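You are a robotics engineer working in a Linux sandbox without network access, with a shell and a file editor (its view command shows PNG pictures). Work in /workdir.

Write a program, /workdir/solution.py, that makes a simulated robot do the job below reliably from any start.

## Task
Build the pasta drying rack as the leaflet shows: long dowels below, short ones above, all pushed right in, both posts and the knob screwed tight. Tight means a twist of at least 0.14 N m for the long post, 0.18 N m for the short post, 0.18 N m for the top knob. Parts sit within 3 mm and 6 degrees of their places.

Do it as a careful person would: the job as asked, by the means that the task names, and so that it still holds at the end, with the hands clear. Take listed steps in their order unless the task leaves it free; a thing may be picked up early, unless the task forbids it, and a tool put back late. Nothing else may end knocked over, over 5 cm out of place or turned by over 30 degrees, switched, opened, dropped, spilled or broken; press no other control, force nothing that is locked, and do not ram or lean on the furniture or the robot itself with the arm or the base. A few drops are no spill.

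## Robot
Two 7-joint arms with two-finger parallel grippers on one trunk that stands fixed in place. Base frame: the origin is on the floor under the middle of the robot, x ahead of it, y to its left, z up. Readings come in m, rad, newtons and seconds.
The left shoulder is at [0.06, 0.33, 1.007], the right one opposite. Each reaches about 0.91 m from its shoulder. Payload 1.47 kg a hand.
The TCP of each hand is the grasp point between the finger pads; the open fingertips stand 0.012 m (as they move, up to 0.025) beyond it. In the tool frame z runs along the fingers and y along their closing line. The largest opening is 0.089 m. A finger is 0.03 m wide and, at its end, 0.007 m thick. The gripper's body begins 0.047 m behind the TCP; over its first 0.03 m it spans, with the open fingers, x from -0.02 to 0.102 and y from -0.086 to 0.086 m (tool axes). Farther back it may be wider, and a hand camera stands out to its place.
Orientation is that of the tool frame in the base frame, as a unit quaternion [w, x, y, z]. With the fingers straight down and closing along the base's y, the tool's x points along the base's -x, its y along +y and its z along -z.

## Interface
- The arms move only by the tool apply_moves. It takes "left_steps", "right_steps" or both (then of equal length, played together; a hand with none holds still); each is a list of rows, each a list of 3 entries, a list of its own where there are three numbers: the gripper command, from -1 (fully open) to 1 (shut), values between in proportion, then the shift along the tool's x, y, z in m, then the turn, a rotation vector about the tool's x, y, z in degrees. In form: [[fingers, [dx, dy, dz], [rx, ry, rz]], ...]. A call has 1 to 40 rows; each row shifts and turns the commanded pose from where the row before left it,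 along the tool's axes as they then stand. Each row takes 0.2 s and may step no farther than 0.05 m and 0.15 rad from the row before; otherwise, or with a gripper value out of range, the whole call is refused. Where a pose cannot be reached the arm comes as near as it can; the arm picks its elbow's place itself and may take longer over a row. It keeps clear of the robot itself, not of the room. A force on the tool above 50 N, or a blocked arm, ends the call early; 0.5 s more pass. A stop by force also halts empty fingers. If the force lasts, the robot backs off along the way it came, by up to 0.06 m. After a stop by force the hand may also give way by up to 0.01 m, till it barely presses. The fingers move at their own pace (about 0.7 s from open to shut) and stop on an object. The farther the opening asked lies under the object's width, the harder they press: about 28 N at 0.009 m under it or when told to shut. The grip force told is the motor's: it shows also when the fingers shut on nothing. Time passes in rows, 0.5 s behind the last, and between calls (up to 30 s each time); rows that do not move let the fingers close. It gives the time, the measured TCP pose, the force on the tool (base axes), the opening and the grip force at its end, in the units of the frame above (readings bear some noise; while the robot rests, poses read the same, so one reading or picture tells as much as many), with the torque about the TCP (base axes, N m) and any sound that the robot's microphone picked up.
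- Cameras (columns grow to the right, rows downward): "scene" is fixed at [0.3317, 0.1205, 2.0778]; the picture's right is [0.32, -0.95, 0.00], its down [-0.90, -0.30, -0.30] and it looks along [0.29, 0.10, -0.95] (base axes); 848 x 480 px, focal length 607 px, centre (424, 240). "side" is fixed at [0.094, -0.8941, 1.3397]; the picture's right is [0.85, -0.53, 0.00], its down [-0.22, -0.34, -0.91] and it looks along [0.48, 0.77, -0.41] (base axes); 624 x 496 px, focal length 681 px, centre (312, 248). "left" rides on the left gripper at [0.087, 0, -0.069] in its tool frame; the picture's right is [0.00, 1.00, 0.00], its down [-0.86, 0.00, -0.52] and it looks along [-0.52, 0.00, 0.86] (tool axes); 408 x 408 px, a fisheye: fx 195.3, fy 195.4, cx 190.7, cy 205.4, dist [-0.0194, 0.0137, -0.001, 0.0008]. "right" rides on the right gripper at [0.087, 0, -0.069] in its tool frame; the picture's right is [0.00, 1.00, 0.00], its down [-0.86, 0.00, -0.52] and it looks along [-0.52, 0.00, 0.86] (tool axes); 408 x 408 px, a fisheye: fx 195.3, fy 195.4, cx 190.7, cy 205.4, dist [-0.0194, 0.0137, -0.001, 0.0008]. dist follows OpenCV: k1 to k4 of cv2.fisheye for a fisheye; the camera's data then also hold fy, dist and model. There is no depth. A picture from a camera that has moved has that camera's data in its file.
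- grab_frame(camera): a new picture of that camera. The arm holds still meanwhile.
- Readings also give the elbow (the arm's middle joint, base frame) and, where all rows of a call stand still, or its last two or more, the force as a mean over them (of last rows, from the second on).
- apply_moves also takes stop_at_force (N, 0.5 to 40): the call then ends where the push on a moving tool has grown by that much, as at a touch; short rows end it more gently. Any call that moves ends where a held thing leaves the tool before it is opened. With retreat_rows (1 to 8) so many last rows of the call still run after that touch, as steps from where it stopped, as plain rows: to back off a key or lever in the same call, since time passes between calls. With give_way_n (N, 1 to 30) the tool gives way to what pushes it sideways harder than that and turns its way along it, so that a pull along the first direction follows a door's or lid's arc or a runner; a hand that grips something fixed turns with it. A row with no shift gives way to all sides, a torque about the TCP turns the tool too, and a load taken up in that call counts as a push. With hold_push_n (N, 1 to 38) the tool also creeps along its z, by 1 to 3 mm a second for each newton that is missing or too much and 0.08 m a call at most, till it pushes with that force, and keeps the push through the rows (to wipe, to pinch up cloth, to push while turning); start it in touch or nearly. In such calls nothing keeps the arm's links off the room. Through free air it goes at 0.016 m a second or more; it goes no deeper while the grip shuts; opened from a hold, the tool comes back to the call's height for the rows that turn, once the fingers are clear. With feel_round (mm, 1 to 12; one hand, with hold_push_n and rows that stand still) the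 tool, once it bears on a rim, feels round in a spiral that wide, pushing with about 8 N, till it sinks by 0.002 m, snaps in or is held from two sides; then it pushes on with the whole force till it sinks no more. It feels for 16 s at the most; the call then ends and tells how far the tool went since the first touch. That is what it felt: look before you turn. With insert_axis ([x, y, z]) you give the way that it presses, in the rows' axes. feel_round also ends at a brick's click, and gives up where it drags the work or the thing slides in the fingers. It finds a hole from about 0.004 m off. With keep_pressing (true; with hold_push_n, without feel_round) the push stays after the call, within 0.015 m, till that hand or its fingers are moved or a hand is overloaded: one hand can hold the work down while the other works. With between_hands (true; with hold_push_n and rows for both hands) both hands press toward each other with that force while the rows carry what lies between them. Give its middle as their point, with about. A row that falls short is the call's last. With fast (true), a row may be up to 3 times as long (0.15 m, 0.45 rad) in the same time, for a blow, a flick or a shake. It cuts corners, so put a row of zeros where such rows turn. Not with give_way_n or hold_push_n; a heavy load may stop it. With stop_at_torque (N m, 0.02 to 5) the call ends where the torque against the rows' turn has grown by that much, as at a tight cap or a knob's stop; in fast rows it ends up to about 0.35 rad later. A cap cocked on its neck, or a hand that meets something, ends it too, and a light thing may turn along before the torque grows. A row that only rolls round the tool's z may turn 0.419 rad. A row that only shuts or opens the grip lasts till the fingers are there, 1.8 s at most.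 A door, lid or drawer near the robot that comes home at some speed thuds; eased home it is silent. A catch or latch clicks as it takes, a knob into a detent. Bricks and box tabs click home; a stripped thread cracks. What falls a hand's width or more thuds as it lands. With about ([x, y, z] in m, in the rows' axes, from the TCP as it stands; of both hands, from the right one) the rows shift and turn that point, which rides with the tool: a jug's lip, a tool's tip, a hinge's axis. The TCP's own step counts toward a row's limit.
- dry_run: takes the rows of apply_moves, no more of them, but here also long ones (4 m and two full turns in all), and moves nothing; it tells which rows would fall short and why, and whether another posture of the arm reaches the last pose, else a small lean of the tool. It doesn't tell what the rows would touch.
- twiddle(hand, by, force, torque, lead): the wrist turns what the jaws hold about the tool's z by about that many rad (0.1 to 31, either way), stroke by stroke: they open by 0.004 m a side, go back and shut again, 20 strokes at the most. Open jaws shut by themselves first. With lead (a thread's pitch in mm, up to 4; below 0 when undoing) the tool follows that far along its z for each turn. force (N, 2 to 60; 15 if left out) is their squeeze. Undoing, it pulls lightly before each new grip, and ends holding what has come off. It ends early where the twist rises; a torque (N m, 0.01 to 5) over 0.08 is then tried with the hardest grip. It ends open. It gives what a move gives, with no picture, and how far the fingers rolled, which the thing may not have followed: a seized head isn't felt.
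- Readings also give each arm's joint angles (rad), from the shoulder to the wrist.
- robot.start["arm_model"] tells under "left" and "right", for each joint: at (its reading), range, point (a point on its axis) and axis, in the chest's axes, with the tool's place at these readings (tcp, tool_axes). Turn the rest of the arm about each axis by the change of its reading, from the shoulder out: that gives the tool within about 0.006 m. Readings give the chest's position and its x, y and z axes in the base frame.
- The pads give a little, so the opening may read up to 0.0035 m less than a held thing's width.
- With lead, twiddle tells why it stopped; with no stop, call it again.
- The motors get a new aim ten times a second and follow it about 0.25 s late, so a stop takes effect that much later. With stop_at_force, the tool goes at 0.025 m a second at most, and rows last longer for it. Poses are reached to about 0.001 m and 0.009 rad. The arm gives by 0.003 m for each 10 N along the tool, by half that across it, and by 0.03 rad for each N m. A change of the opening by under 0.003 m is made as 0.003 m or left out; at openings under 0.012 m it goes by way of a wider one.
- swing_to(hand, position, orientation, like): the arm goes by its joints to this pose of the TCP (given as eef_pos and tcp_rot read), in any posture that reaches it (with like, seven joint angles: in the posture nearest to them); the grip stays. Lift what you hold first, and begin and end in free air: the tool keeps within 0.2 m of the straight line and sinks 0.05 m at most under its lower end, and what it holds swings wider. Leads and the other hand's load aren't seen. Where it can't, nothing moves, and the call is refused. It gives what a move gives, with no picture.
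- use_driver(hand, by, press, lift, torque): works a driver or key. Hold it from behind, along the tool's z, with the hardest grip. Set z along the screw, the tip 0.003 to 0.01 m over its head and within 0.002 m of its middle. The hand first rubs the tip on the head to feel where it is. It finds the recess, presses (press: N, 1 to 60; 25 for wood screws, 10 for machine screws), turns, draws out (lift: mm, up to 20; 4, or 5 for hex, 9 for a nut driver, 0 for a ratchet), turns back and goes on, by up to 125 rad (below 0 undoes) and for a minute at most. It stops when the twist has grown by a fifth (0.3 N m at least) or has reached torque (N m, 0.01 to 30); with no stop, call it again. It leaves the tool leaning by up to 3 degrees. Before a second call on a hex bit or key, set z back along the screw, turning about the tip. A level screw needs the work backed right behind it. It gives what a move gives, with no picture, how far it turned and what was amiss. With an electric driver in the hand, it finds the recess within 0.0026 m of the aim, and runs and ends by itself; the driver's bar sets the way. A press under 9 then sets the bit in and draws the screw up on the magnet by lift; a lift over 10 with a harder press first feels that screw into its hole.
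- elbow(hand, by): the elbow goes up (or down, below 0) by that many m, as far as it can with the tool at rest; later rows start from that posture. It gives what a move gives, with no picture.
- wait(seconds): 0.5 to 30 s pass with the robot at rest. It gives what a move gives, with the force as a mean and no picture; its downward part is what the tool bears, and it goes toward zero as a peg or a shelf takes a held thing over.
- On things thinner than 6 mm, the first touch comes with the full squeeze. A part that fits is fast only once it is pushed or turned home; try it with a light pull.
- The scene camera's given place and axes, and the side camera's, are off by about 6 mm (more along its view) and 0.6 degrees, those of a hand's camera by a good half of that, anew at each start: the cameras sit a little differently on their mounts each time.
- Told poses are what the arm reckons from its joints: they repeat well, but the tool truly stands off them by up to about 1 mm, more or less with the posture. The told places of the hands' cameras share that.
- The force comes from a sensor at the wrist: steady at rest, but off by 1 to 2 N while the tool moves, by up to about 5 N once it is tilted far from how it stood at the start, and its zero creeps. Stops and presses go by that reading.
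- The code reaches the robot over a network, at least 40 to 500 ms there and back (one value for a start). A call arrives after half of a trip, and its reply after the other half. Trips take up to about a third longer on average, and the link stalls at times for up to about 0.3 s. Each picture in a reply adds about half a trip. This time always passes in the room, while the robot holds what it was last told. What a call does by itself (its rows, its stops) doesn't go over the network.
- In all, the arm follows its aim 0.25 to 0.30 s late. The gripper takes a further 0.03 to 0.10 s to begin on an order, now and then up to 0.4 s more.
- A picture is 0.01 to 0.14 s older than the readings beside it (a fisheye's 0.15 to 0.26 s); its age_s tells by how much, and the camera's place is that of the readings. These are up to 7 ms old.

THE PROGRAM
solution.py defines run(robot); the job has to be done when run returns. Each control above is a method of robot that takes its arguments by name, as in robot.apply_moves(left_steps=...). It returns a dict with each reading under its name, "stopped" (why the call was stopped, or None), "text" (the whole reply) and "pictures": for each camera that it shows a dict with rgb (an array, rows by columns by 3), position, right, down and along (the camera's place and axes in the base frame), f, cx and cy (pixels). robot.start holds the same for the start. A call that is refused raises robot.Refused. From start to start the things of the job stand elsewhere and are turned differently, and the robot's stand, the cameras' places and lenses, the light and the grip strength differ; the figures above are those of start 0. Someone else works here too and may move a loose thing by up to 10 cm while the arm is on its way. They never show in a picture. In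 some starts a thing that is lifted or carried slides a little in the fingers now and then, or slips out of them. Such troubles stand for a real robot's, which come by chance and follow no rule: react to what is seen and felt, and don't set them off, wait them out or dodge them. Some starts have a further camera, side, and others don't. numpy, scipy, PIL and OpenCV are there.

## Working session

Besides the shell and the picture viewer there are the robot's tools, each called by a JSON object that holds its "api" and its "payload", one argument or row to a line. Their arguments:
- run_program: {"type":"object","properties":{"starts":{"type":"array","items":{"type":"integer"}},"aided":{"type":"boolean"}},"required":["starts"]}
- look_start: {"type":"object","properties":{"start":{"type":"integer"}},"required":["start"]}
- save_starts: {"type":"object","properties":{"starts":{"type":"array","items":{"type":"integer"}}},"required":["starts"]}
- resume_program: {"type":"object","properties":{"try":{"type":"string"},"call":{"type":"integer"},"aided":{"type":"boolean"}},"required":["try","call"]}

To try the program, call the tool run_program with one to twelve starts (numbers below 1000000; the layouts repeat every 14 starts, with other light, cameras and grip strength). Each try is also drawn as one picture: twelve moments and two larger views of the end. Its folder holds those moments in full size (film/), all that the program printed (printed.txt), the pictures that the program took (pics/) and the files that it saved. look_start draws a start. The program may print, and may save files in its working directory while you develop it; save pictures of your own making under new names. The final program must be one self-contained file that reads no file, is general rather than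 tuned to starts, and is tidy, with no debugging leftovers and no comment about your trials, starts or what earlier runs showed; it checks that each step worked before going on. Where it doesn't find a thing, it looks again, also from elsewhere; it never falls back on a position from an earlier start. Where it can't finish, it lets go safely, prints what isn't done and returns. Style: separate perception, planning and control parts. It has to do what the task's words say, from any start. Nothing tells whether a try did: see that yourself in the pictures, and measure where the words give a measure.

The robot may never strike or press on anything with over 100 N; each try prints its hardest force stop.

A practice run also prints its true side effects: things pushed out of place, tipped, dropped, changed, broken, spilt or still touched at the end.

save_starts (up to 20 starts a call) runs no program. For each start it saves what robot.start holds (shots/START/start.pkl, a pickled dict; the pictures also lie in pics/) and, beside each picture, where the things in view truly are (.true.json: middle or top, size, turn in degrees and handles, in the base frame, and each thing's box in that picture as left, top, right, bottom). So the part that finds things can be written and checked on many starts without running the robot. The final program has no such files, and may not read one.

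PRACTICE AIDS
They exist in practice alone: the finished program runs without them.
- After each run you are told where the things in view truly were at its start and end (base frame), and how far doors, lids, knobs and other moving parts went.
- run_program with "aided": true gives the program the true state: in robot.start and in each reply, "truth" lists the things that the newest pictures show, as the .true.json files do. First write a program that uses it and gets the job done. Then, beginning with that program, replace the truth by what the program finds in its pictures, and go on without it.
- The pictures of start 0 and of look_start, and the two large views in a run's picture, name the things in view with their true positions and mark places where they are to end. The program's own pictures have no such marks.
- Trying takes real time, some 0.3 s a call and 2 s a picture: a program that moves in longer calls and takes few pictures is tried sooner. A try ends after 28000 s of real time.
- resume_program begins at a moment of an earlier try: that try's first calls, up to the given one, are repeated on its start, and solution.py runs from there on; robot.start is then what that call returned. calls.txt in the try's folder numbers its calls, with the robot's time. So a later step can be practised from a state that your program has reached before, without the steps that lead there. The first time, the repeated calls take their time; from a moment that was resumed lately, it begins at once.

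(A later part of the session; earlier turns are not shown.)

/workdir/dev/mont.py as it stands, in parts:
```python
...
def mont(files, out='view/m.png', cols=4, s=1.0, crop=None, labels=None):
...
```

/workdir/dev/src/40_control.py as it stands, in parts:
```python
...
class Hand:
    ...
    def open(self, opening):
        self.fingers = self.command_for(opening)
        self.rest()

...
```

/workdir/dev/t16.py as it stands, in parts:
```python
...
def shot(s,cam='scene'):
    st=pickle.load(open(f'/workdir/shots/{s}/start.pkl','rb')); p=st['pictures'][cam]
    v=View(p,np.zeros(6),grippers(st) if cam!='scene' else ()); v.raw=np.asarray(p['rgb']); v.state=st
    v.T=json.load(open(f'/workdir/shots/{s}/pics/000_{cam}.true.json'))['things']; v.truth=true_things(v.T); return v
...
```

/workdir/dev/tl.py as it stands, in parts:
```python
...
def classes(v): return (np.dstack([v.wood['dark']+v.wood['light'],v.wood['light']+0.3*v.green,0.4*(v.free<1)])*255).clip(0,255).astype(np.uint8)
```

```bash
cd /workdir; sed -n 1,300p dev/src/50_job.py
```

```text
# ---------------------------------------------------------------- the job

class Job:
    """The steps of the leaflet. Each raises Trouble if it does not work, and may then be tried again."""

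    def __init__(self, robot):
        self.body = Body(robot)
        self.eyes = Eyes(self.body)
        self.hands = {hand.sign: hand for hand in self.body.hands.values()}
        self.loose = []
        self.rack = None
        self.spot = None
        self.tries = 0

    def steps(self):
        steps = [('find the parts', self.take_stock), ('draw the foot near', self.draw_foot)]
        for post, dowel in ((LONG_POST, LONG_DOWEL), (SHORT_POST, SHORT_DOWEL)):
            steps += [(f'set the {post.name} on', self.mount, post), (f'screw the {post.name} tight', self.tighten),
                      (f'slide a hub onto the {post.name}', self.mount, HUB, dowel),
                      ('turn a hole of that hub to the side', self.aim_hub)]
            for number in range(1, 5):
                steps += [(f'push {dowel.name} {number} in', self.fit_dowel, number), ('turn the hub on', self.turn_on)]
        return steps + [('stagger the tiers', self.stagger), ('set the top knob on', self.mount, KNOB),
                        ('screw the top knob tight', self.tighten), ('take the hands away', self.stand_back)]

    # -- getting about

    @property
    def cruise(self):
        """A height for the TCP at which the fingers pass over all loose parts and dowels."""
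        dowels = [tier.height + 0.055 for tier in self.rack.tiers] if self.rack else []
        return max([self.eyes.table + 0.2] + dowels)

    def rise(self, hand, z=0.0):
        z = max(z, self.cruise)
        if hand.aim[0][2] < z - 0.005:
            hand.move(at_height(hand.aim[0], z))

    def park(self, hand):
        place = np.array([0.36, hand.sign * 0.48, self.eyes.table + 0.34])
        if np.linalg.norm(hand.place - place) > 0.01:
            hand.travel(place, tool_axes(0, 20))

    def withdraw(self, hand):
        """Lets go of what is fixed and gets out of the way. A loose part is kept, and stays over the table."""
        hand.move(*hand.pose)
        if hand.held is None and hand.fingers > 0.99:
            hand.open(hand.width + 0.02)
        near_rack = self.rack and np.linalg.norm((hand.place - self.rack.place)[:2]) < 0.12
        below = hand.place[2] - hand.load.place[2] if hand.held else 0.0
        self.rise(hand, self.rack.top + below + 0.05 if near_rack else 0.0)
        if hand.held is None:
            self.park(hand)

    def stand_back(self):
        for hand in self.hands.values():
            self.withdraw(hand)

    def side_of(self, part):
        return 1 if part.place[1] > self.spot[1] else -1

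    # -- finding

    def take_stock(self):
        self.stand_back()
        scene = self.eyes.look('scene')
        self.eyes.find_table(scene)
        parts = [part for kind, count in KIT.items() for part in self.eyes.as_laid_out(scene, kind)[:count]]
        hubs = sorted((part for part in parts if part.kind is HUB), key=lambda hub: hub.place[1])
        if parts[0].kind is not FOOT or len(hubs) < 2:
            raise Trouble('the foot and the hubs are not in view')
        heights, shifts = [], []
        for side, hub in zip((-1, 1), hubs):
            hand, views = self.hands[side], []
            for pose in survey_poses(hub, side):
                hand.travel(*pose, opening=0.004)
                views.append(self.eyes.look(hand.side))
            self.park(hand)
            guesses = [part for part in parts if not part.lying and abs(part.place[1] - hub.place[1]) < 0.3]
            seen, table = self.eyes.calibrate(hand.side, views, guesses)
            heights.append(table)
            shifts += [min((part.place - guess.place for guess in guesses if guess.kind is part.kind),
                           key=np.linalg.norm) for part in seen]
        shift = at_height(np.median(shifts, axis=0), np.mean(heights) - self.eyes.table)
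        self.eyes.table += shift[2]
        self.eyes.mounts['scene'][:3] += at_height(shift, 0) @ scene.told_axes
        for part in parts:
            part.place += shift
        self.rack, self.loose = Rack(parts[0]), parts[1:]
        self.spot = self.eyes.work_spot(scene, parts[0])

    def find_again(self, kind):
        self.stand_back()
        scene = self.eyes.look('scene').without(self.rack.things)
        self.loose += self.eyes.as_laid_out(scene, kind)[:1]

    def whereabouts(self, kind, side):
        """A loose part of a kind; of several, the nearest to the rack on the given side."""
        if not any(part.kind is kind for part in self.loose):
            self.find_again(kind)
        parts = [part for part in self.loose if part.kind is kind]
        if not parts:
            raise Trouble(f'no {kind.name} is to be seen')
        return min(parts, key=lambda part: np.linalg.norm(part.place - self.spot - [0, 0.1 * side, 0]))

    def watch_rack(self, hand, by_stud=False):
        view = self.eyes.look(hand.side)
        self.rack.place = self.eyes.rack_place(view, self.rack, by_stud)
        return view

    # -- the foot

    def draw_foot(self):
        """Takes the foot by its stud and slides it over the table to the work spot."""
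        rack, hand = self.rack, self.hands[1 if self.spot[1] > 0 else -1]
        heading = -15 * hand.sign
        stud = rack.place[2] + FOOT.grip
        for over in (0.17, 0.04):
            for _ in range(3):
                before = rack.at(stud + over)
                if over > 0.1:
                    hand.travel(*pose_at(before - 0.03 * bearing(heading), heading), opening=FOOT.opening)
                else:
                    hand.move(*pose_at(before, heading))
                self.watch_rack(hand)
                if np.linalg.norm(rack.at(before[2]) - before) < 0.015:
                    break
        place, axes = pose_at(rack.at(stud), heading)
        hand.settle(place + UP * 0.016, axes)
        if hand.move(place - UP * 0.004, step=0.003, stop_at_force=3) is None:
            raise Trouble('the fingers do not touch the foot')
        rise = hand.place[2] - TOUCH_HEIGHT - self.eyes.table
        hand.settle(at_height(place, hand.place[2] + 0.002), axes)
        hand.close()
        if not hand.grips(0.008):
            raise Trouble('the fingers have missed the stud')
        if abs(rise) < 0.005:
            self.eyes.set_table(self.eyes.table + rise)
            for part in self.loose + [rack]:
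                part.place[2] += rise
        drag = at_height(self.spot - rack.place, 0)
        place = hand.place + drag
        hand.move(place, step=0.015)
        hand.move(*hand.corrected(place, axes))
        hand.move(*hand.pose)
        rack.place += drag
        hand.open(FOOT.opening)
        self.rise(hand)
        self.watch_rack(hand)
        if np.linalg.norm((rack.place - self.spot)[:2]) > 0.015:
            raise Trouble('the foot has not come along')

    # -- picking up

    def fetch(self, kind, side=0):
        """Picks up a part of a kind, unless a hand has one. Looks at it on the way down, as it may be moved."""
        for hand in self.hands.values():
            if hand.held is not None and hand.grips(2 * kind.radius):
                return hand
            hand.held = None
        part = self.whereabouts(kind, side)
        self.loose.remove(part)
        hand = self.hands[side if kind.lies else self.side_of(part)]
        self.park(self.hands[-hand.sign])
        for _ in range(4):
            heading = grasp_heading(hand.chain, part, self.loose + self.rack.things, bias=(0, 15, -15)[self.tries % 3])
            if heading is None:
                raise Trouble(f'the {kind.name} is out of reach')
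            top = part.place[2] + (0 if part.lying else kind.top)
            place, axes = pose_at(part.place + part.axis * kind.grip, heading)
            hover = max(self.cruise, top + 0.09)
            self.rise(hand)
            hand.travel(at_height(place, hover), axes, kind.opening)
            part, moved = self.spy(hand, part)
            if moved > 0.04:
                continue
            if part.lying:
                heading += wrap(angle_of(part.axis) - heading, 180)
            place, axes = pose_at(part.place + part.axis * kind.grip, heading)
            hand.move(at_height(place, top + 0.055), axes)
            part, moved = self.spy(hand, part)
            if moved < 0.01:
                break
        else:
            raise Trouble(f'the {kind.name} does not stay in one place')
        self.loose = [other for other in self.loose if other.kind is not kind or separation(other, part) > 0.02]
        if part.lying:
            heading += wrap(angle_of(part.axis) - heading, 180)
        place, axes = pose_at(part.place + part.axis * kind.grip, heading)
        hand.move(at_height(place, top + 0.045), axes)
        if hand.move(place, step=0.005, stop_at_force=8):
            raise Trouble(f'the fingers have met something beside the {kind.name}')
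        hand.settle(place, axes)
        if part.axis @ bearing(heading) < 0 and kind.lies:
            part.axis = -part.axis
        held = part.into(*hand.pose)
        hand.close()
        if not hand.grips(2 * kind.radius):
            raise Trouble(f'the fingers have missed the {kind.name}')
        hand.held = Thing(kind, held.place * [1, 0, 1], unit(held.axis * [1, 0, 1]))
        hand.shift(UP * 0.03, step=0.015)
        self.rise(hand, hover)
        self.check_grip(hand)
        return hand

    def spy(self, hand, guess):
        """Looks for a loose part. Gives it, and how far it is from the guess."""
        view = self.eyes.look(hand.side).without(self.rack.things)
        part = self.eyes.track(view, guess)
        if part is None:
            raise Trouble(f'the {guess.kind.name} is not where it was')
        return part, np.linalg.norm(part.centre - guess.centre)

    @staticmethod
    def check_grip(hand):
        kind = hand.held.kind
        if not hand.grips(2 * kind.radius):
            hand.held = None
            raise Trouble(f'the {kind.name} has slipped out of the fingers')

    def check_load(self, hand):
        """Looks at the held part and the rack: from above, and from the side with the other hand's camera.
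        The second view is moved so that it shows the rack in the same place. Gives the first view."""
        rack, other = self.rack, self.hands[-hand.sign]
        self.check_grip(hand)
        by_stud = not hand.held.kind.lies
        middle, aside = (hand.load.centre + rack.at(rack.top)) / 2, hand.pose[1][:, 1]
        self.rise(other)
        other.travel(at_height(middle, hand.place[2] + 0.01) - 0.15 * aside * np.sign(aside[0]),
                     tool_axes(40 * hand.sign, 40))
        views = [self.watch_rack(hand, by_stud), self.eyes.look(other.side)]
        views[1].told_place += rack.place - self.eyes.rack_place(views[1], rack, by_stud)
        self.check_grip(hand)
        alike = [thing for thing in rack.things if thing.kind.lies and hand.held.kind.wood == 'light']
        hand.held = self.eyes.measure_load([view.without(alike) for view in views], hand).into(*hand.pose)
        return views[0]

    # -- posts, hubs and the knob

    def mount(self, kind, dowel=None):
        """Sets a part onto the top of the stack. A hub is for the given kind of dowels."""
        rack = self.rack
        side = self.side_of(self.whereabouts(dowel, 0)) if dowel else 0
        hand = self.fetch(kind, side)
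        heading = -40 * hand.sign
        rest = rack.rest_for(kind)

        def holding_at(z, offset=0.0):
            axes = tool_axes(heading, pitch_for(hand.held))
            return rack.at(z) + offset - axes @ hand.held.place, axes

        hand.travel(*holding_at(rack.top + 0.04, -(0.05 + kind.radius) * bearing(heading)))
        self.check_load(hand)
        if hand.move(*holding_at(rack.top + 0.025), stop_at_force=6):
            raise Trouble(f'the {kind.name} has touched the rack')
        for offset in [0.0] + [0.0025 * bearing(heading + angle) for angle in (0, 180, 60, 240, 120, 300)]:
            hand.settle(*holding_at(rack.top + 0.005, offset), hand.held.place)
            self.check_grip(hand)
            touched = hand.shift(UP * (rest - rack.top - 0.015), step=0.004, stop_at_force=9) or hand.force[2] > 3
            gap = hand.load.place[2] - rest
            if gap < (rack.top - rest) / 2:
                break
            hand.move(hand.place + UP * 0.005)
        else:
            raise Trouble(f'the {kind.name} does not go on')
        if not touched:
            raise Trouble(f'the {kind.name} finds nothing to rest on')
        hand.move(*hand.pose)
        hand.open(kind.opening + 0.003)
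        hand.held = None
        hand.shift(0.03 * UP - 0.05 * bearing(heading))
        self.rise(hand, rest + kind.top + 0.05)
        part = Thing(kind, rack.at(rest))
        fit([part], [self.eyes.look(self.hands[-hand.sign].side)], [doubt((0.002, 0.002, 0.004))])
        if part.support < 0.5:
            raise Trouble(f'the {kind.name} has not stayed on the rack')
        rack.add(kind)
        if dowel:
            rack.tiers.append(Tier(dowel, side, rest + HUB.middle))

    def tighten(self):
        """Screws the uppermost part down, pressing on it so that the loose foot does not turn along."""
        rack, hand = self.rack, self.hands[1 if self.spot[1] > 0 else -1]
        part = rack.parts[-1]
        kind, z = part.kind, part.place[2] + min(part.kind.profile[-1, 0], part.kind.top - 0.002)
        self.park(self.hands[-hand.sign])
        over = rack.top + 0.032
        hand.travel(rack.at(over), tool_axes(0, 0), kind.opening - 0.008)
        self.watch_rack(hand)
        hand.move(rack.at(over))
        press = -0.01 * UP - 0.003 * bearing(angle_of(rack.place - hand.chain.shoulder))
        turned = 0.0
        for _ in range(kind.turns + 5):
            hand.roll(-WRIST_RANGE - hand.wrist)
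            hand.settle(rack.at(z - kind.rests * min(turned / 360 / kind.turns, 1)), hand.aim[1])
            free = hand.torque[2]
            hand.close()
            if not hand.grips(2 * kind.radius):
```

```bash
cd /workdir; sed -n 301,560p dev/src/50_job.py
```

```text
                raise Trouble(f'the {kind.name} is not between the fingers')
            hand.shift(press)
            press += 0.0004 * (hand.force - 16 * UP)
            wound = hand.wrist
            stopped = hand.roll(WRIST_RANGE - wound, sink=0.001, stop_at_torque=0.12)
            turned += hand.wrist - wound
            if stopped and self.twist_home(hand, press, free) > kind.torque + 0.06:
                break
            hand.move(*hand.pose)
            hand.open(2 * kind.radius + 0.016)
        else:
            raise Trouble(f'the {kind.name} does not get tight')
        rack.screwed_down()
        hand.move(*hand.pose)
        hand.open(kind.opening - 0.008)
        hand.move(at_height(hand.aim[0], over))
        self.rise(hand)

    @staticmethod
    def twist_home(hand, press, free):
        """Turns on in small steps till the twist is well above what counts as tight. Gives the highest twist."""
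        twist = 0.0
        for _ in range(14):
            if twist > 0.35 or hand.wrist > WRIST_RANGE + 8:
                break
            if hand.force[2] < 12:
                hand.shift(press * (1 - hand.force[2] / 16))
            hand.roll(5)
            twist = max(twist, hand.torque[2] - free)
        return twist

    # -- dowels

    def hole_near(self, hand, view, direction):
        angle = view.hole(self.rack.hub(self.rack.tiers[-1]))
        if angle is None:
            raise Trouble(f'the {hand.side} camera sees no hole in the hub')
        return direction + wrap(angle - direction, 90)

    def swing_round(self, hand, degrees):
        """Carries what the hand grips round the rack's axis, and eases the rack back toward its spot meanwhile."""
        (place, axes), centre = hand.pose, self.rack.at(hand.place[2])
        back = np.clip(at_height(self.spot - centre, 0), -0.005, 0.005)
        shares = np.linspace(0, 1, int(abs(degrees) / 5) + 2)[1:]
        hand.follow([(centre + back * share + turn('z', degrees * share) @ (place - centre),
                      turn('z', degrees * share) @ axes) for share in shares])
        self.rack.place += back
        return wrap(angle_of(hand.pose[1][:, 1]) - angle_of(axes[:, 1]))

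    def grip_hub(self, hand, heading):
        tier = self.rack.tiers[-1]
        hand.travel(*pose_at(self.rack.at(tier.height + 0.075), heading), opening=0.08)
        self.watch_rack(hand)
        hand.move(*pose_at(self.rack.at(tier.height + 0.03), heading))
        hand.settle(*pose_at(self.rack.at(tier.height), heading))
        hand.close()
        if not hand.grips(2 * HUB.radius):
            raise Trouble('the fingers have missed the hub')

    def free_hub(self, hand):
        hand.open(0.08)
        hand.shift(UP * 0.075)

    def aim_hub(self):
        """Turns the bare hub till a hole faces the hand that brings the dowels."""
        tier = self.rack.tiers[-1]
        hand, direction = self.hands[tier.side], 90 * tier.side
        for _ in range(3):
            hand.travel(*pose_at(self.rack.at(tier.height + 0.03) + 0.13 * bearing(direction), direction + 180))
            error = self.hole_near(hand, self.watch_rack(hand), direction) - direction
            self.rise(hand, tier.height + 0.09)
            if abs(error) < 12:
                return
            self.grip_hub(hand, -40 * tier.side + error / 2)
            self.swing_round(hand, -error)
            self.free_hub(hand)
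        raise Trouble('the hub does not turn')

    def fit_dowel(self, number):
        if len(self.rack.tiers[-1].spokes) < number:
            self.start_dowel()
        self.push_dowel()

    def start_dowel(self):
        """One hand holds the hub between its holes; the other sets the tip of a dowel into the free hole."""
        rack, tier = self.rack, self.rack.tiers[-1]
        hand, holder = self.fetch(tier.dowel, tier.side), self.hands[-tier.side]
        direction = 90 * tier.side

        def holding_at(gap, across=0.0, up=0.0):
            """The pose that has the dowel in line with the hole, and a gap between its tip and the hub."""
            axes = tool_axes(direction + 180, pitch_for(hand.held))
            middle = rack.at(tier.height + up) + turn('z', direction) @ [tier.home + HOLE_DEPTH + gap, across, 0]
            return middle - axes @ hand.held.place, axes

        hand.travel(*holding_at(0.04, up=0.04))
        view = self.check_load(hand)
        direction = self.hole_near(hand, view, direction)
        hand.move(*holding_at(0.025))
        self.grip_hub(holder, direction - 45 * tier.side)
        direction = self.hole_near(hand, self.watch_rack(hand), direction)
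        out, tip = bearing(direction), hand.held.place + hand.held.axis * tier.dowel.top
        for across, up in 0.0025 * np.array([(0, 0), (0, 1), (0, -1), (1, 0), (-1, 0), (0, 2), (0, -2)]):
            mouth, axes = holding_at(0.0, across, up)
            hand.settle(mouth + 0.005 * out, axes, tip)
            self.check_grip(hand)
            hand.shift(-0.018 * out, step=0.003, stop_at_force=7)
            if (mouth - hand.place + holder.place - holder.anchor[0]) @ out > 0.0033:
                break
            hand.move(mouth + 0.005 * out)
        else:
            hand.move(mouth + 0.025 * out)
            raise Trouble('the dowel does not find the hole')
        tier.spokes = [direction + 90 * tier.side * behind for behind in range(len(tier.spokes), -1, -1)]
        hand.held = None

    def press(self, hand, holder, limit):
        """Pushes toward the hub in short steps, while the holder keeps its place against the push.
        Gives the way gone and the force after each step."""
        out, (begin, axes) = bearing(self.rack.tiers[-1].spokes[-1]), hand.pose
        apart, way, force = begin - holder.place, [0.0], [0.0]
        while force[-1] < limit and way[-1] < HOLE_DEPTH and len(way) < 28 and not went_home(way, force):
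            step = 0.004 if force[-1] < limit - 6 else 0.002
            ahead = begin - out * ((begin - hand.place) @ out + step)
            self.body.step_both({hand: hand.corrected(ahead, axes), holder: holder.corrected(*holder.anchor)})
            way.append((apart - hand.place + holder.place) @ out)
            force.append(hand.force @ out)
        self.body.step_both({hand: (hand.place + holder.anchor[0] - holder.place, axes), holder: holder.anchor})
        return way, force

    def push_dowel(self):
        """Pushes the dowel home. Unless the grip feels the hole's bottom, the shut fingers push on its far end."""
        rack, tier = self.rack, self.rack.tiers[-1]
        hand, holder = self.hands[tier.side], self.hands[-tier.side]
        if hand.grips(2 * tier.dowel.radius):
            if went_home(*self.press(hand, holder, limit=28)):
                return
            hand.open(tier.dowel.opening)
            hand.shift(UP * 0.05)
        if not holder.grips(2 * HUB.radius):
            self.grip_hub(holder, self.find_spoke(hand, True) - 45 * tier.side)
        direction = self.find_spoke(hand, True)
        out, axes = bearing(direction), tool_axes(direction + 180, 85)
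        home = rack.at(tier.height - 0.004) + out * (tier.home + tier.dowel.top) - axes @ FINGERTIP
        hand.travel(home + 0.022 * out + UP * 0.05, axes, opening=0.0)
        hand.settle(home + 0.022 * out, axes)
        hand.shift(-0.028 * out, step=0.004, stop_at_force=5)
        short = (hand.place - home + holder.anchor[0] - holder.place) @ out
        way, force = self.press(hand, holder, limit=30 + 3 * self.tries)
        hand.shift(0.012 * out)
        hand.shift(UP * 0.055)
        if abs(short - way[-1]) > 0.0035 or not bottomed(way, force, 2):
            raise Trouble('the dowel does not go home')

    def find_spoke(self, hand, may_be_lost=False):
        """Looks down on the newest dowel, and gives its direction. If its hole shows empty, it is struck off."""
        rack, tier = self.rack, self.rack.tiers[-1]
        angle, radius = tier.spokes[-1], tier.home + tier.dowel.top + 0.015
        hand.travel(*pose_at(rack.at(tier.height + 0.055) + radius * bearing(angle), angle + 180), tier.dowel.opening)
        view = self.watch_rack(hand)
        turned = view.spokes(rack.at(tier.height), tier.dowel.length, [angle])
        if turned is None:
            if may_be_lost and view.hole(rack.hub(tier)) is not None:
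                tier.spokes.pop()
            raise Trouble('the dowel does not show in the hub')
        tier.turn(turned)
        return tier.spokes[-1]

    def grip_spoke(self, hand, tier, angle, radius):
        point = self.rack.at(tier.height) + radius * bearing(angle)
        hand.move(*pose_at(point + UP * 0.04, angle + 180))
        hand.settle(*pose_at(point, angle + 180))
        hand.close()
        if not hand.grips(2 * tier.dowel.radius):
            raise Trouble('the fingers have missed the dowel')

    def turn_on(self):
        """Turns the hub by its newest dowel: to the next hole, or the full lower tier into its stagger."""
        tier = self.rack.tiers[-1]
        hand, holder = self.hands[tier.side], self.hands[-tier.side]
        full = len(tier.spokes) == 4
        target = tier.side * (180 if not full else 90 + STAGGER * (len(self.rack.tiers) == 1))
        if not hand.grips(2 * tier.dowel.radius):
            self.grip_spoke(hand, tier, self.find_spoke(hand), tier.home)
        if holder.grips(2 * HUB.radius):
            self.free_hub(holder)
        self.park(holder)
        if abs(wrap(target - tier.spokes[-1])) > 8:
            tier.turn(self.swing_round(hand, wrap(target - tier.spokes[-1])))
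        hand.open(tier.dowel.opening)
        self.rise(hand, tier.height + 0.07)

    def stagger_error(self, hand):
        """Looks down on both tiers. Gives the degrees by which the upper one is off the middle between the lower dowels."""
        rack, (lower, upper) = self.rack, self.rack.tiers
        angle = upper.spokes[-1]
        hand.travel(*pose_at(rack.at(upper.height + 0.06) + 0.12 * bearing(angle), angle + 180), upper.dowel.opening)
        view = self.watch_rack(hand)
        for tier in (upper, lower):
            turned = view.spokes(rack.at(tier.height), tier.dowel.length, tier.spokes)
            if turned is None:
                raise Trouble(f'the {tier.dowel.name}s do not show')
            tier.turn(turned)
            view = view.without(rack.spoke(tier, each) for each in tier.spokes)
        return wrap(upper.spokes[0] - lower.spokes[0] - STAGGER, 90)

    def stagger(self):
        """Nudges the upper tier round with open fingers, while it still turns freely."""
        tier = self.rack.tiers[-1]
        hand, radius = self.hands[tier.side], tier.home + tier.dowel.top - 0.015
        play = np.degrees((tier.dowel.opening / 2 - tier.dowel.radius) / (radius - 0.012))

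        def astride(angle, up=0.0):
            return pose_at(self.rack.at(tier.height + up) + radius * bearing(angle), angle + 180)

        for nudges in range(4):
            by = KNOB_DRAG - self.stagger_error(hand)
            if abs(by) < 1.5 + 0.5 * nudges:
                return
            angle = tier.spokes[-1]
            hand.move(*astride(angle, 0.04))
            hand.settle(*astride(angle))
            sweep = by + play * np.sign(by)
            hand.follow([astride(angle + sweep * share) for share in np.linspace(0, 1, int(abs(sweep)) + 8)])
            hand.move(*astride(angle + by))
            tier.turn(by)
            self.rise(hand)
        raise Trouble('the upper tier does not turn')

    # -- when a step fails

    def set_down(self):
        """Lays what a hand still holds on the table, and takes the hands away."""
        self.stand_back()


def run(robot):
    job = Job(robot)
    steps = job.steps()
    for done, (name, action, *arguments) in enumerate(steps):
        for job.tries in range(4):
            try:
                if job.tries:
                    job.stand_back()
                action(*arguments)
                break
            except (Trouble, robot.Refused) as trouble:
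                print(f'Could not {name}: {trouble}.')
        else:
            print('Giving up. Not done:', '; '.join(step[0] for step in steps[done:]))
            try:
                job.set_down()
            except (Trouble, robot.Refused) as trouble:
                print(f'Could not clear the hands: {trouble}.')
            return
    print('The rack is built.')
```

```bash
cd /workdir; cat dev/hook.py dev/mk.py dev/tl.py dev/t16.py dev/lg.sh
```

```text
# ---------------------------------------------------------------- DEV
import base64, io, pickle, sys, time
np.set_printoptions(precision=1, suppress=True, linewidth=250)
KIND = {'drying rack foot': FOOT, 'hub': HUB, 'long post': LONG_POST, 'short post': SHORT_POST, 'top knob': KNOB, 'long dowel': LONG_DOWEL, 'short dowel': SHORT_DOWEL}
import builtins
LOG = open('log.txt', 'w')
def print(*a, **k):
    builtins.print(*a, **k, file=LOG, flush=True)
    if str(a[0]).startswith(('Could', 'Giving', 'The rack', 'calls')): builtins.print(' '.join(map(str, a))[:160])
class D: calls = 0; T = None; n = 0; t = 0; job = None
class Proxy:
    def __init__(s, r): s.r = r; s.start = r.start; s.Refused = r.Refused
    def __getattr__(s, n):
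        f = getattr(s.r, n)
        def g(**a):
            try: r = f(**a)
            except s.Refused as e: print('   ! refused', n, str(e)[:100]); raise
            D.calls += 1; D.t = r.get('time', D.t)
            if n == 'grab_frame': D.T = r.get('truth'); D.pic = r['pictures'][a['camera']]
            extra = [l for l in r['text'].split('\n') if l and not l.startswith(('left_', 'right_', 'time', 'chest', 'left joints', 'right joints', 'truth'))]
            extra = [e for e in extra if not (('stop_at_force' in a or 'stop_at_torque' in a) and ('as was asked' in e or 'torque' in e))]
            if extra and n != 'grab_frame': print('   !', n, D.t, [e[:150] for e in extra])
            return r
        return g
def truth_of(thing):
    c = [t for t in D.T or [] if KIND.get(t['name']) is thing.kind]
    if not c: return None, None
    def place(t): return np.array(t['centre']) - (0 if thing.kind.lies else thing.axis * thing.kind.top / 2)
    t = min(c, key=lambda t: np.linalg.norm(place(t) - thing.place)); return place(t), t
def err(tag, thing):
    if thing is None: print('   ', tag, 'None'); return
    p, t = truth_of(thing); s = f'   {tag} #{D.n} {thing.kind.name} sup {thing.support:.2f}'
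    if p is None: print(s, thing.place * 1000); return
    s += f' err {(thing.place - p) * 1000}'
    if thing.kind.lies: s += f" dyaw {wrap(angle_of(thing.axis) - t['yaw'] - 90, 180):.1f} slope {np.degrees(thing.axis[2]):.1f}"
    elif abs(thing.axis[2]) < 0.9999: s += f" lean {np.degrees(np.arccos(thing.axis[2])):.1f}"
    if t['tilt'] != (90 if thing.kind.lies else 0): s += f" TILT {t['tilt']}"
    print(s)
def patch(cls, name):
    def deco(f):
        old = getattr(cls, name); new = lambda *a, **k: f(old, *a, **k)
        setattr(cls, name, staticmethod(new) if isinstance(cls.__dict__[name], staticmethod) else new)
    return deco
class P(pickle.Pickler):
    def persistent_id(s, o): return o.name if isinstance(o, Kind) else ('cls', o.__name__) if o in (Thing, Tier, Rack) else None
    def persistent_id(s, o):
        if isinstance(o, Kind): return o.name
        if isinstance(o, type) and o in (Thing, Tier, Rack): return o.__name__
class U(pickle.Unpickler):
    def persistent_load(s, n): return {**{k.name: k for k in KIT}, 'Thing': Thing, 'Tier': Tier, 'Rack': Rack}[n]
def state(job):
    b = io.BytesIO(); P(b).dump({'job': {k: v for k, v in vars(job).items() if k not in ('body', 'eyes', 'hands')}, 'eyes': {k: v for k, v in vars(job.eyes).items() if k not in ('body', 'sweeps')},
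        'hands': {s: {k: v for k, v in vars(h).items() if k not in ('body', 'chain')} for s, h in job.hands.items()}}); return b.getvalue()
@patch(Eyes, 'look')
def _(old, s, camera):
    v = old(s, camera); D.n += 1; v.n = D.n
    pic = dict(D.pic, rgb=cv2.imencode('.png', np.asarray(D.pic['rgb']))[1])
    pickle.dump({'pic': pic, 'camera': camera, 'state': {k: x for k, x in s.body.readings.items() if k not in ('pictures', 'arm_model', 'text')}, 'truth': D.T, 'job': state(D.job), 'by': [sys._getframe(i).f_code.co_name for i in (2, 3)]}, open(f'v{D.n:03d}.pkl', 'wb'))
    return v
@patch(Eyes, 'track')
def _(old, s, *a, **k):
    t = old(s, *a, **k); err('track', t); return t
@patch(Eyes, 'rack_place')
def _(old, s, view, rack, *a, **k):
    r = old(s, view, rack, *a, **k); part = rack.parts[-1]; part.place[:2] = r[:2]; p, t = truth_of(part)
    print('    rack', f'#{view.n}', *([] if p is None else [np.round(p[:2] * 1000).astype(int), (r - p)[:2] * 1000]))
    return r
@patch(Eyes, 'measure_load')
def _(old, view, hand):
    before = hand.load; t = old(view, hand); print('    load moved', (t.place - before.place) * 1000, end=''); err('', t); return t
@patch(Eyes, 'calibrate')
def _(old, s, camera, *a):
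    parts, table = old(s, camera, *a); m = s.mounts[camera]; print('   mount', camera, m[:3] * 1000, np.round(np.degrees(m[3:]), 2).tolist(), 'table %.4f' % table)
    for p in parts: err('calib', p)
    return parts, table
@patch(Eyes, 'set_table')
def _(old, s, z):
    old(s, z); print('    table %.4f' % z, {c: (np.round(m[:3] * 1000, 1).tolist(), np.round(np.degrees(m[3:]), 2).tolist()) for c, m in s.mounts.items()})
@patch(Job, 'hole_near')
def _(old, s, *a):
    r = old(s, *a); t = truth_of(s.rack.hub(s.rack.tiers[-1]))[1]; print('    hole %.1f' % r, t and 'err %.1f' % wrap(r - t['yaw'], 90)); return r
@patch(Job, 'press')
def _(old, *a, **k):
    r = old(*a, **k); print('    press', ' '.join('%.1f/%.0f' % (d * 1000, f) for d, f in np.array(r).T[1:])); return r
@patch(Job, 'twist_home')
def _(old, hand, *a):
    r = old(hand, *a); print('    twist %.2f' % r, hand.force, 'q7 %.2f' % hand.joints[6]); return r
@patch(Hand, 'roll')
def _(old, h, deg, *a, **k):
    w = h.wrist; r = old(h, deg, *a, **k)
    if 'stop_at_torque' in k: print('    stroke %.0f' % (h.wrist - w), np.round(h.force).astype(int), 'stop' if r else '')
    return r
@patch(View, 'spokes')
def _(old, v, centre, length, angles):
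    r = old(v, centre, length, angles); T = [t for t in D.T or [] if 'dowel' in t['name'] and abs(t['centre'][2] - centre[2]) < 0.02]
    print('    spokes', r and round(r, 1), T and r is not None and 'err %.1f' % wrap(angles[0] + r - np.mean([angles[0] + wrap(t['yaw'] - angles[0], 90) for t in T]), 90)); return r
_fit = fit
def fit(things, *a, **k):
    r = _fit(things, *a, **k)
    if sys._getframe(1).f_code.co_name == 'mount': err('on', things[0])
    return r
@patch(Hand, 'move')
def _(old, h, place, *a, **k):
    r = old(h, place, *a, **k)
    if 'stop_at_force' in k and (r or np.linalg.norm(h.force) > 3): print('    guarded', h.side[0], 'stop' if r else 'end', 'short by', (h.place - place) * 1000, 'F', h.force)
    return r
@patch(Job, 'stagger_error')
def _(old, *a):
    r = old(*a); print('    stagger %.1f' % r); return r
@patch(Job, 'steps')
def _(old, job):
    D.job = job
    if RESUME:
        st = U(io.BytesIO(base64.b64decode(RESUME))).load(); vars(job).update(st['job']); vars(job.eyes).update(st['eyes'])
        for s, h in job.hands.items(): vars(h).update(st['hands'][s])
    def wrapped(i, name, action):
        def f(*a):
            print(f'== {i} {name} call {D.calls} t {D.t:.0f} cpu {time.process_time():.0f}')
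            if not job.tries: open(f's{i:02d}.state', 'wb').write(state(job))
            return action(*a)
        return f
    return [(n, wrapped(i, n, a), *r) for i, (n, a, *r) in enumerate(old(job))][FIRST:LAST]
_run = run
def run(robot):
    D.calls = CALL0; _run(Proxy(robot)); print('calls', D.calls, 't', D.t)
    if D.job.spot is not None: print('spot', D.job.spot * 1000)
"""mk.py final | mk.py dev [last] | mk.py resume RUN step [last]"""
import sys,glob,re,base64
src=''.join(open(f).read() for f in sorted(glob.glob('/workdir/dev/src/*.py')))
src=re.sub(r'\n{4,}','\n\n\n',src)
a=sys.argv[1:]
if a[0]!='final':
    first,last,res,call=0,None,None,0
    if a[0]=='dev' and len(a)>1: last=int(a[1])
    if a[0]=='resume':
        d=glob.glob(f'/workdir/runs/{a[1]}*')[0]; first=int(a[2]); last=int(a[3]) if len(a)>3 else None
        res=base64.b64encode(open(f'{d}/s{first:02d}.state','rb').read()).decode()
        call=int(re.search(rf'== {first} .*? call (\d+)',open(d+'/log.txt').read()).group(1)); print(d,'call',call)
    src+=f'\nFIRST, LAST, RESUME, CALL0 = {first}, {last}, {res!r}, {call}\n'+open('/workdir/dev/hook.py').read()
    import os
    if os.path.exists('/workdir/dev/extra.py'): src+=open('/workdir/dev/extra.py').read(); print('with extra')
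open('/workdir/solution.py','w').write(src); compile(src,'s','exec')
import pickle,json,glob,time,sys,io
sys.path.insert(0,'/workdir/dev')
from mont import mont
for f in ('00_head','10_parts','20_percep','30_plan'): exec(compile(open(f'/workdir/dev/src/{f}.py').read(),f,'exec'))
np.set_printoptions(precision=2,suppress=True,linewidth=200)
KIND={'drying rack foot':FOOT,'hub':HUB,'long post':LONG_POST,'short post':SHORT_POST,'top knob':KNOB,'long dowel':LONG_DOWEL,'short dowel':SHORT_DOWEL}
class U(pickle.Unpickler):
    def persistent_load(s, n): return {**{k.name: k for k in KIT}, 'Thing': Thing, 'Tier': Tier, 'Rack': Rack}[n]
def true_things(T):
    out=[]
    for t in T or []:
        k=KIND.get(t['name'])
        if k is None: continue
        c=np.array(t['centre'])
        if k.lies: out.append(Thing(k,c,bearing(t['yaw']+90)))
        else: out.append(Thing(k,at_height(c,t['foot_top_z'][0])))
    return out
def grippers(st):
    out=[]
    for h in ('left','right'):
        w,x,y,z=st[h+'_tcp_rot']; out.append((np.array(st[h+'_eef_pos']),Rotation.from_quat([x,y,z,w]).as_matrix(),st[h+'_grip_width']))
    return out
def loadv(f,mount=None):
    d=pickle.load(open(f,'rb')); p=d['pic']; fish=p.get('model')=='fisheye'
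    if p['rgb'].ndim<3: p['rgb']=cv2.imdecode(p['rgb'],cv2.IMREAD_COLOR)
    job=U(io.BytesIO(d['job'])).load() if 'job' in d else None
    if mount is None: mount=job['eyes']['mounts'][d['camera']].copy() if job else np.zeros(6)
    v=View(p,mount,grippers(d['state']) if fish else ()); v.raw=p['rgb']; v.state=d['state']; v.truth=true_things(d['truth']); v.T=d['truth']; v.job=job; v.camera=d.get('camera'); v.by=d.get('by'); return v
def V(run,start,n,mount=None): return loadv(f'/workdir/runs/{int(run):03d}_start{start}/v{n:03d}.pkl',mount)
def draw(v,things,s=2,crop=None,mask=True):
    im=v.raw.astype(np.float32).copy()
    if mask: im[v.free<1]=im[v.free<1]*0.6+[0,0,70]
    im=cv2.resize(im.astype(np.uint8),None,fx=s,fy=s,interpolation=cv2.INTER_CUBIC)
    for t in things:
        p,a,o,f=v.edges(t,2)
        if len(p)==0: continue
        for u,ok in zip((v.project(p)+0.5)*s-0.5,f): cv2.circle(im,(int(round(u[0])),int(round(u[1]))),1,(0,255,0) if ok else (255,0,0),-1)
    if crop: im=im[int(crop[1]*s):int(crop[3]*s),int(crop[0]*s):int(crop[2]*s)]
    return im
def classes(v): return (np.dstack([v.wood['dark']+v.wood['light'],v.wood['light']+0.3*v.green,0.4*(v.free<1)])*255).clip(0,255).astype(np.uint8)
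exec(open('/workdir/dev/t14.py').read().split("OLD=None")[0])
import os
def shot(s,cam='scene'):
    st=pickle.load(open(f'/workdir/shots/{s}/start.pkl','rb')); p=st['pictures'][cam]
    v=View(p,np.zeros(6),grippers(st) if cam!='scene' else ()); v.raw=np.asarray(p['rgb']); v.state=st
    v.T=json.load(open(f'/workdir/shots/{s}/pics/000_{cam}.true.json'))['things']; v.truth=true_things(v.T); return v
def bare_eyes():
    hands={n:types.SimpleNamespace(chain=types.SimpleNamespace(shoulder=np.array([0.06,0.33*g,1.0])),held=None) for n,g in (('left',1),('right',-1))}
    return Eyes(types.SimpleNamespace(hands=hands))
# lg.sh RUN START [from step]
awk -v f=${3:-0} '/^== /{on=($2>=f)} on' /workdir/runs/$1_start$2/log.txt | sed 's/  */ /g; s/\[ /[/g; s/ \]/]/g; s/track //; s/ sup / /; s/ err / /; s/ cpu [0-9]*//; s/long /L/; s/short /S/; s/guarded //; s/short by//' | awk '/^==/{printf "\n%s |", $0; next} {printf "%s;", $0}' | cut -c1-${4:-900}; echo
```

```bash
cd /workdir; cat dev/t14.py dev/mont.py dev/ed.py; cat > dev/t17.py <<'E'
exec(open('/workdir/dev/t16.py').read())
ss=[int(a) for a in sys.argv[1:]]
ims=[]
for s in ss:
    v=shot(s); ims+= [v.raw, classes(v)]
mont(ims,cols=2,s=1,labels=[str(s) for s in ss for _ in (0,1)])
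E
python dev/t17.py 3 18 33
```

```text
exec(open('/workdir/dev/tl.py').read())
import types,collections
np.set_printoptions(precision=1)
class H:
    def __init__(s,st,g,held): s.pose=g[:2]; s.held=held
    @property
    def load(s): return s.held.out_of(*s.pose)
def eyes_for(v):
    G=grippers(v.state); hands={n:H(v.state,G[i],v.job['hands'][s]['held']) for i,(n,s) in enumerate((('left',1),('right',-1)))}
    for n,h in hands.items(): h.chain=types.SimpleNamespace(shoulder=np.array([0.06,0.33*(1 if n=='left' else -1),1.0]))
    e=Eyes(types.SimpleNamespace(hands=hands)); vars(e).update(v.job['eyes']); return e
def files(runs,by):
    for r in runs:
        for f in sorted(glob.glob(f'/workdir/runs/{r}_start*/v*.pkl')):
            d=pickle.load(open(f,'rb'))
            if d['by'][0] in by: yield f
OLD=None
if len(sys.argv)>2:
    import re,textwrap
    OLD=textwrap.dedent(re.search(r'    def rack_place.*?\n\n',open('/workdir/runs/033_start7/solution.py').read(),re.S).group(0))
if __name__=='__main__':
    res=collections.defaultdict(list)
    for f in files(sys.argv[1].split(','),('watch_rack','check_load','start_dowel')):
        try: v=loadv(f)
        except Exception as ex: continue
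        r=v.job['job']['rack']
        if 'place' not in vars(r):
            vars(r).pop('top'); r.place=r.foot.place.copy(); r.stack=[(FOOT,0.0)]+[(k,z-r.place[2] if z>0.5 else z) for k,z in r.stack if k is not FOOT]
        if OLD: exec(OLD,globals()); Eyes.rack_place=rack_place
        e=eyes_for(v); top=r.parts[-1]
        T=[t for t in v.truth if t.kind is top.kind and np.linalg.norm(t.place-top.place)<0.03]
        if not T: continue
        for stud in (False,True):
            try: p=(e.rack_place(v,r,stud)-T[0].place)[:2]*1000
            except Trouble: p=np.array([99,99.])
            res[(stud,len(r.stack),'/'.join(v.by))].append((np.linalg.norm(p),f[14:]))
    for k in sorted(res):
        a=np.array([x[0] for x in res[k]]); print(k,len(a),'med %.1f max %.1f'%(np.median(a),a.max()),[x[1] for x in res[k] if x[0]>2][:4])
import sys, argparse, pickle, numpy as np
from PIL import Image, ImageDraw
def load(f):
    if isinstance(f, np.ndarray): return Image.fromarray(f)
    if f.endswith('.pkl'): return Image.fromarray(pickle.load(open(f,'rb'))['pic']['rgb'])
    return Image.open(f).convert('RGB')
def mont(files, out='view/m.png', cols=4, s=1.0, crop=None, labels=None):
    ims=[]
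    for i,f in enumerate(files):
        im=load(f)
        if crop: im=im.crop(crop)
        im=im.resize((int(im.width*s),int(im.height*s)),Image.LANCZOS if s!=1 else Image.NEAREST)
        lab = labels[i] if labels else (f.split('/')[-1] if isinstance(f,str) else '')
        ImageDraw.Draw(im).text((3,3),lab,fill=(255,255,0)); ims.append(im)
    w=max(i.width for i in ims); h=max(i.height for i in ims); rows=(len(ims)+cols-1)//cols
    M=Image.new('RGB',(w*min(cols,len(ims)),h*rows))
    for k,im in enumerate(ims): M.paste(im,((k%cols)*w,(k//cols)*h))
    M.save(out)
if __name__=='__main__':
    ap=argparse.ArgumentParser(); ap.add_argument('files',nargs='+'); ap.add_argument('-o',default='view/m.png'); ap.add_argument('-c',type=int,default=4); ap.add_argument('-s',type=float,default=1); ap.add_argument('--crop',type=int,nargs=4)
    a=ap.parse_args(); mont(a.files,a.o,a.c,a.s,crop=a.crop)
import re
S='/workdir/dev/src/'
F={'head':S+'00_head.py','parts':S+'10_parts.py','percep':S+'20_percep.py','plan':S+'30_plan.py','control':S+'40_control.py','job':S+'50_job.py','hook':'/workdir/dev/hook.py'}
def sub(f,a,b,n=1):
    f=F[f]; s=open(f).read(); assert s.count(a)>=1,(f,a); assert n==0 or s.count(a)==n,(f,a,s.count(a)); open(f,'w').write(s.replace(a,b))
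def method(f,name,new):
    """replace a def (with its decorators) by new text"""
    f=F[f]; s=open(f).read()
    m=list(re.finditer(rf'^( *)((?:@\w+\n *)*)(?:def|class) {name}\b',s,re.M)); assert len(m)==1,(name,len(m)); m=m[0]
    ind=len(m.group(1)); end=re.compile(rf'\n+(?=^ {{0,{ind}}}\S)|\n*\Z',re.M).search(s,m.end()).start()
    if new=='': s=s[:m.start()]+s[end:].lstrip('\n')
    else: s=s[:m.start()]+new.strip('\n')+s[end:]
    open(f,'w').write(s)
```

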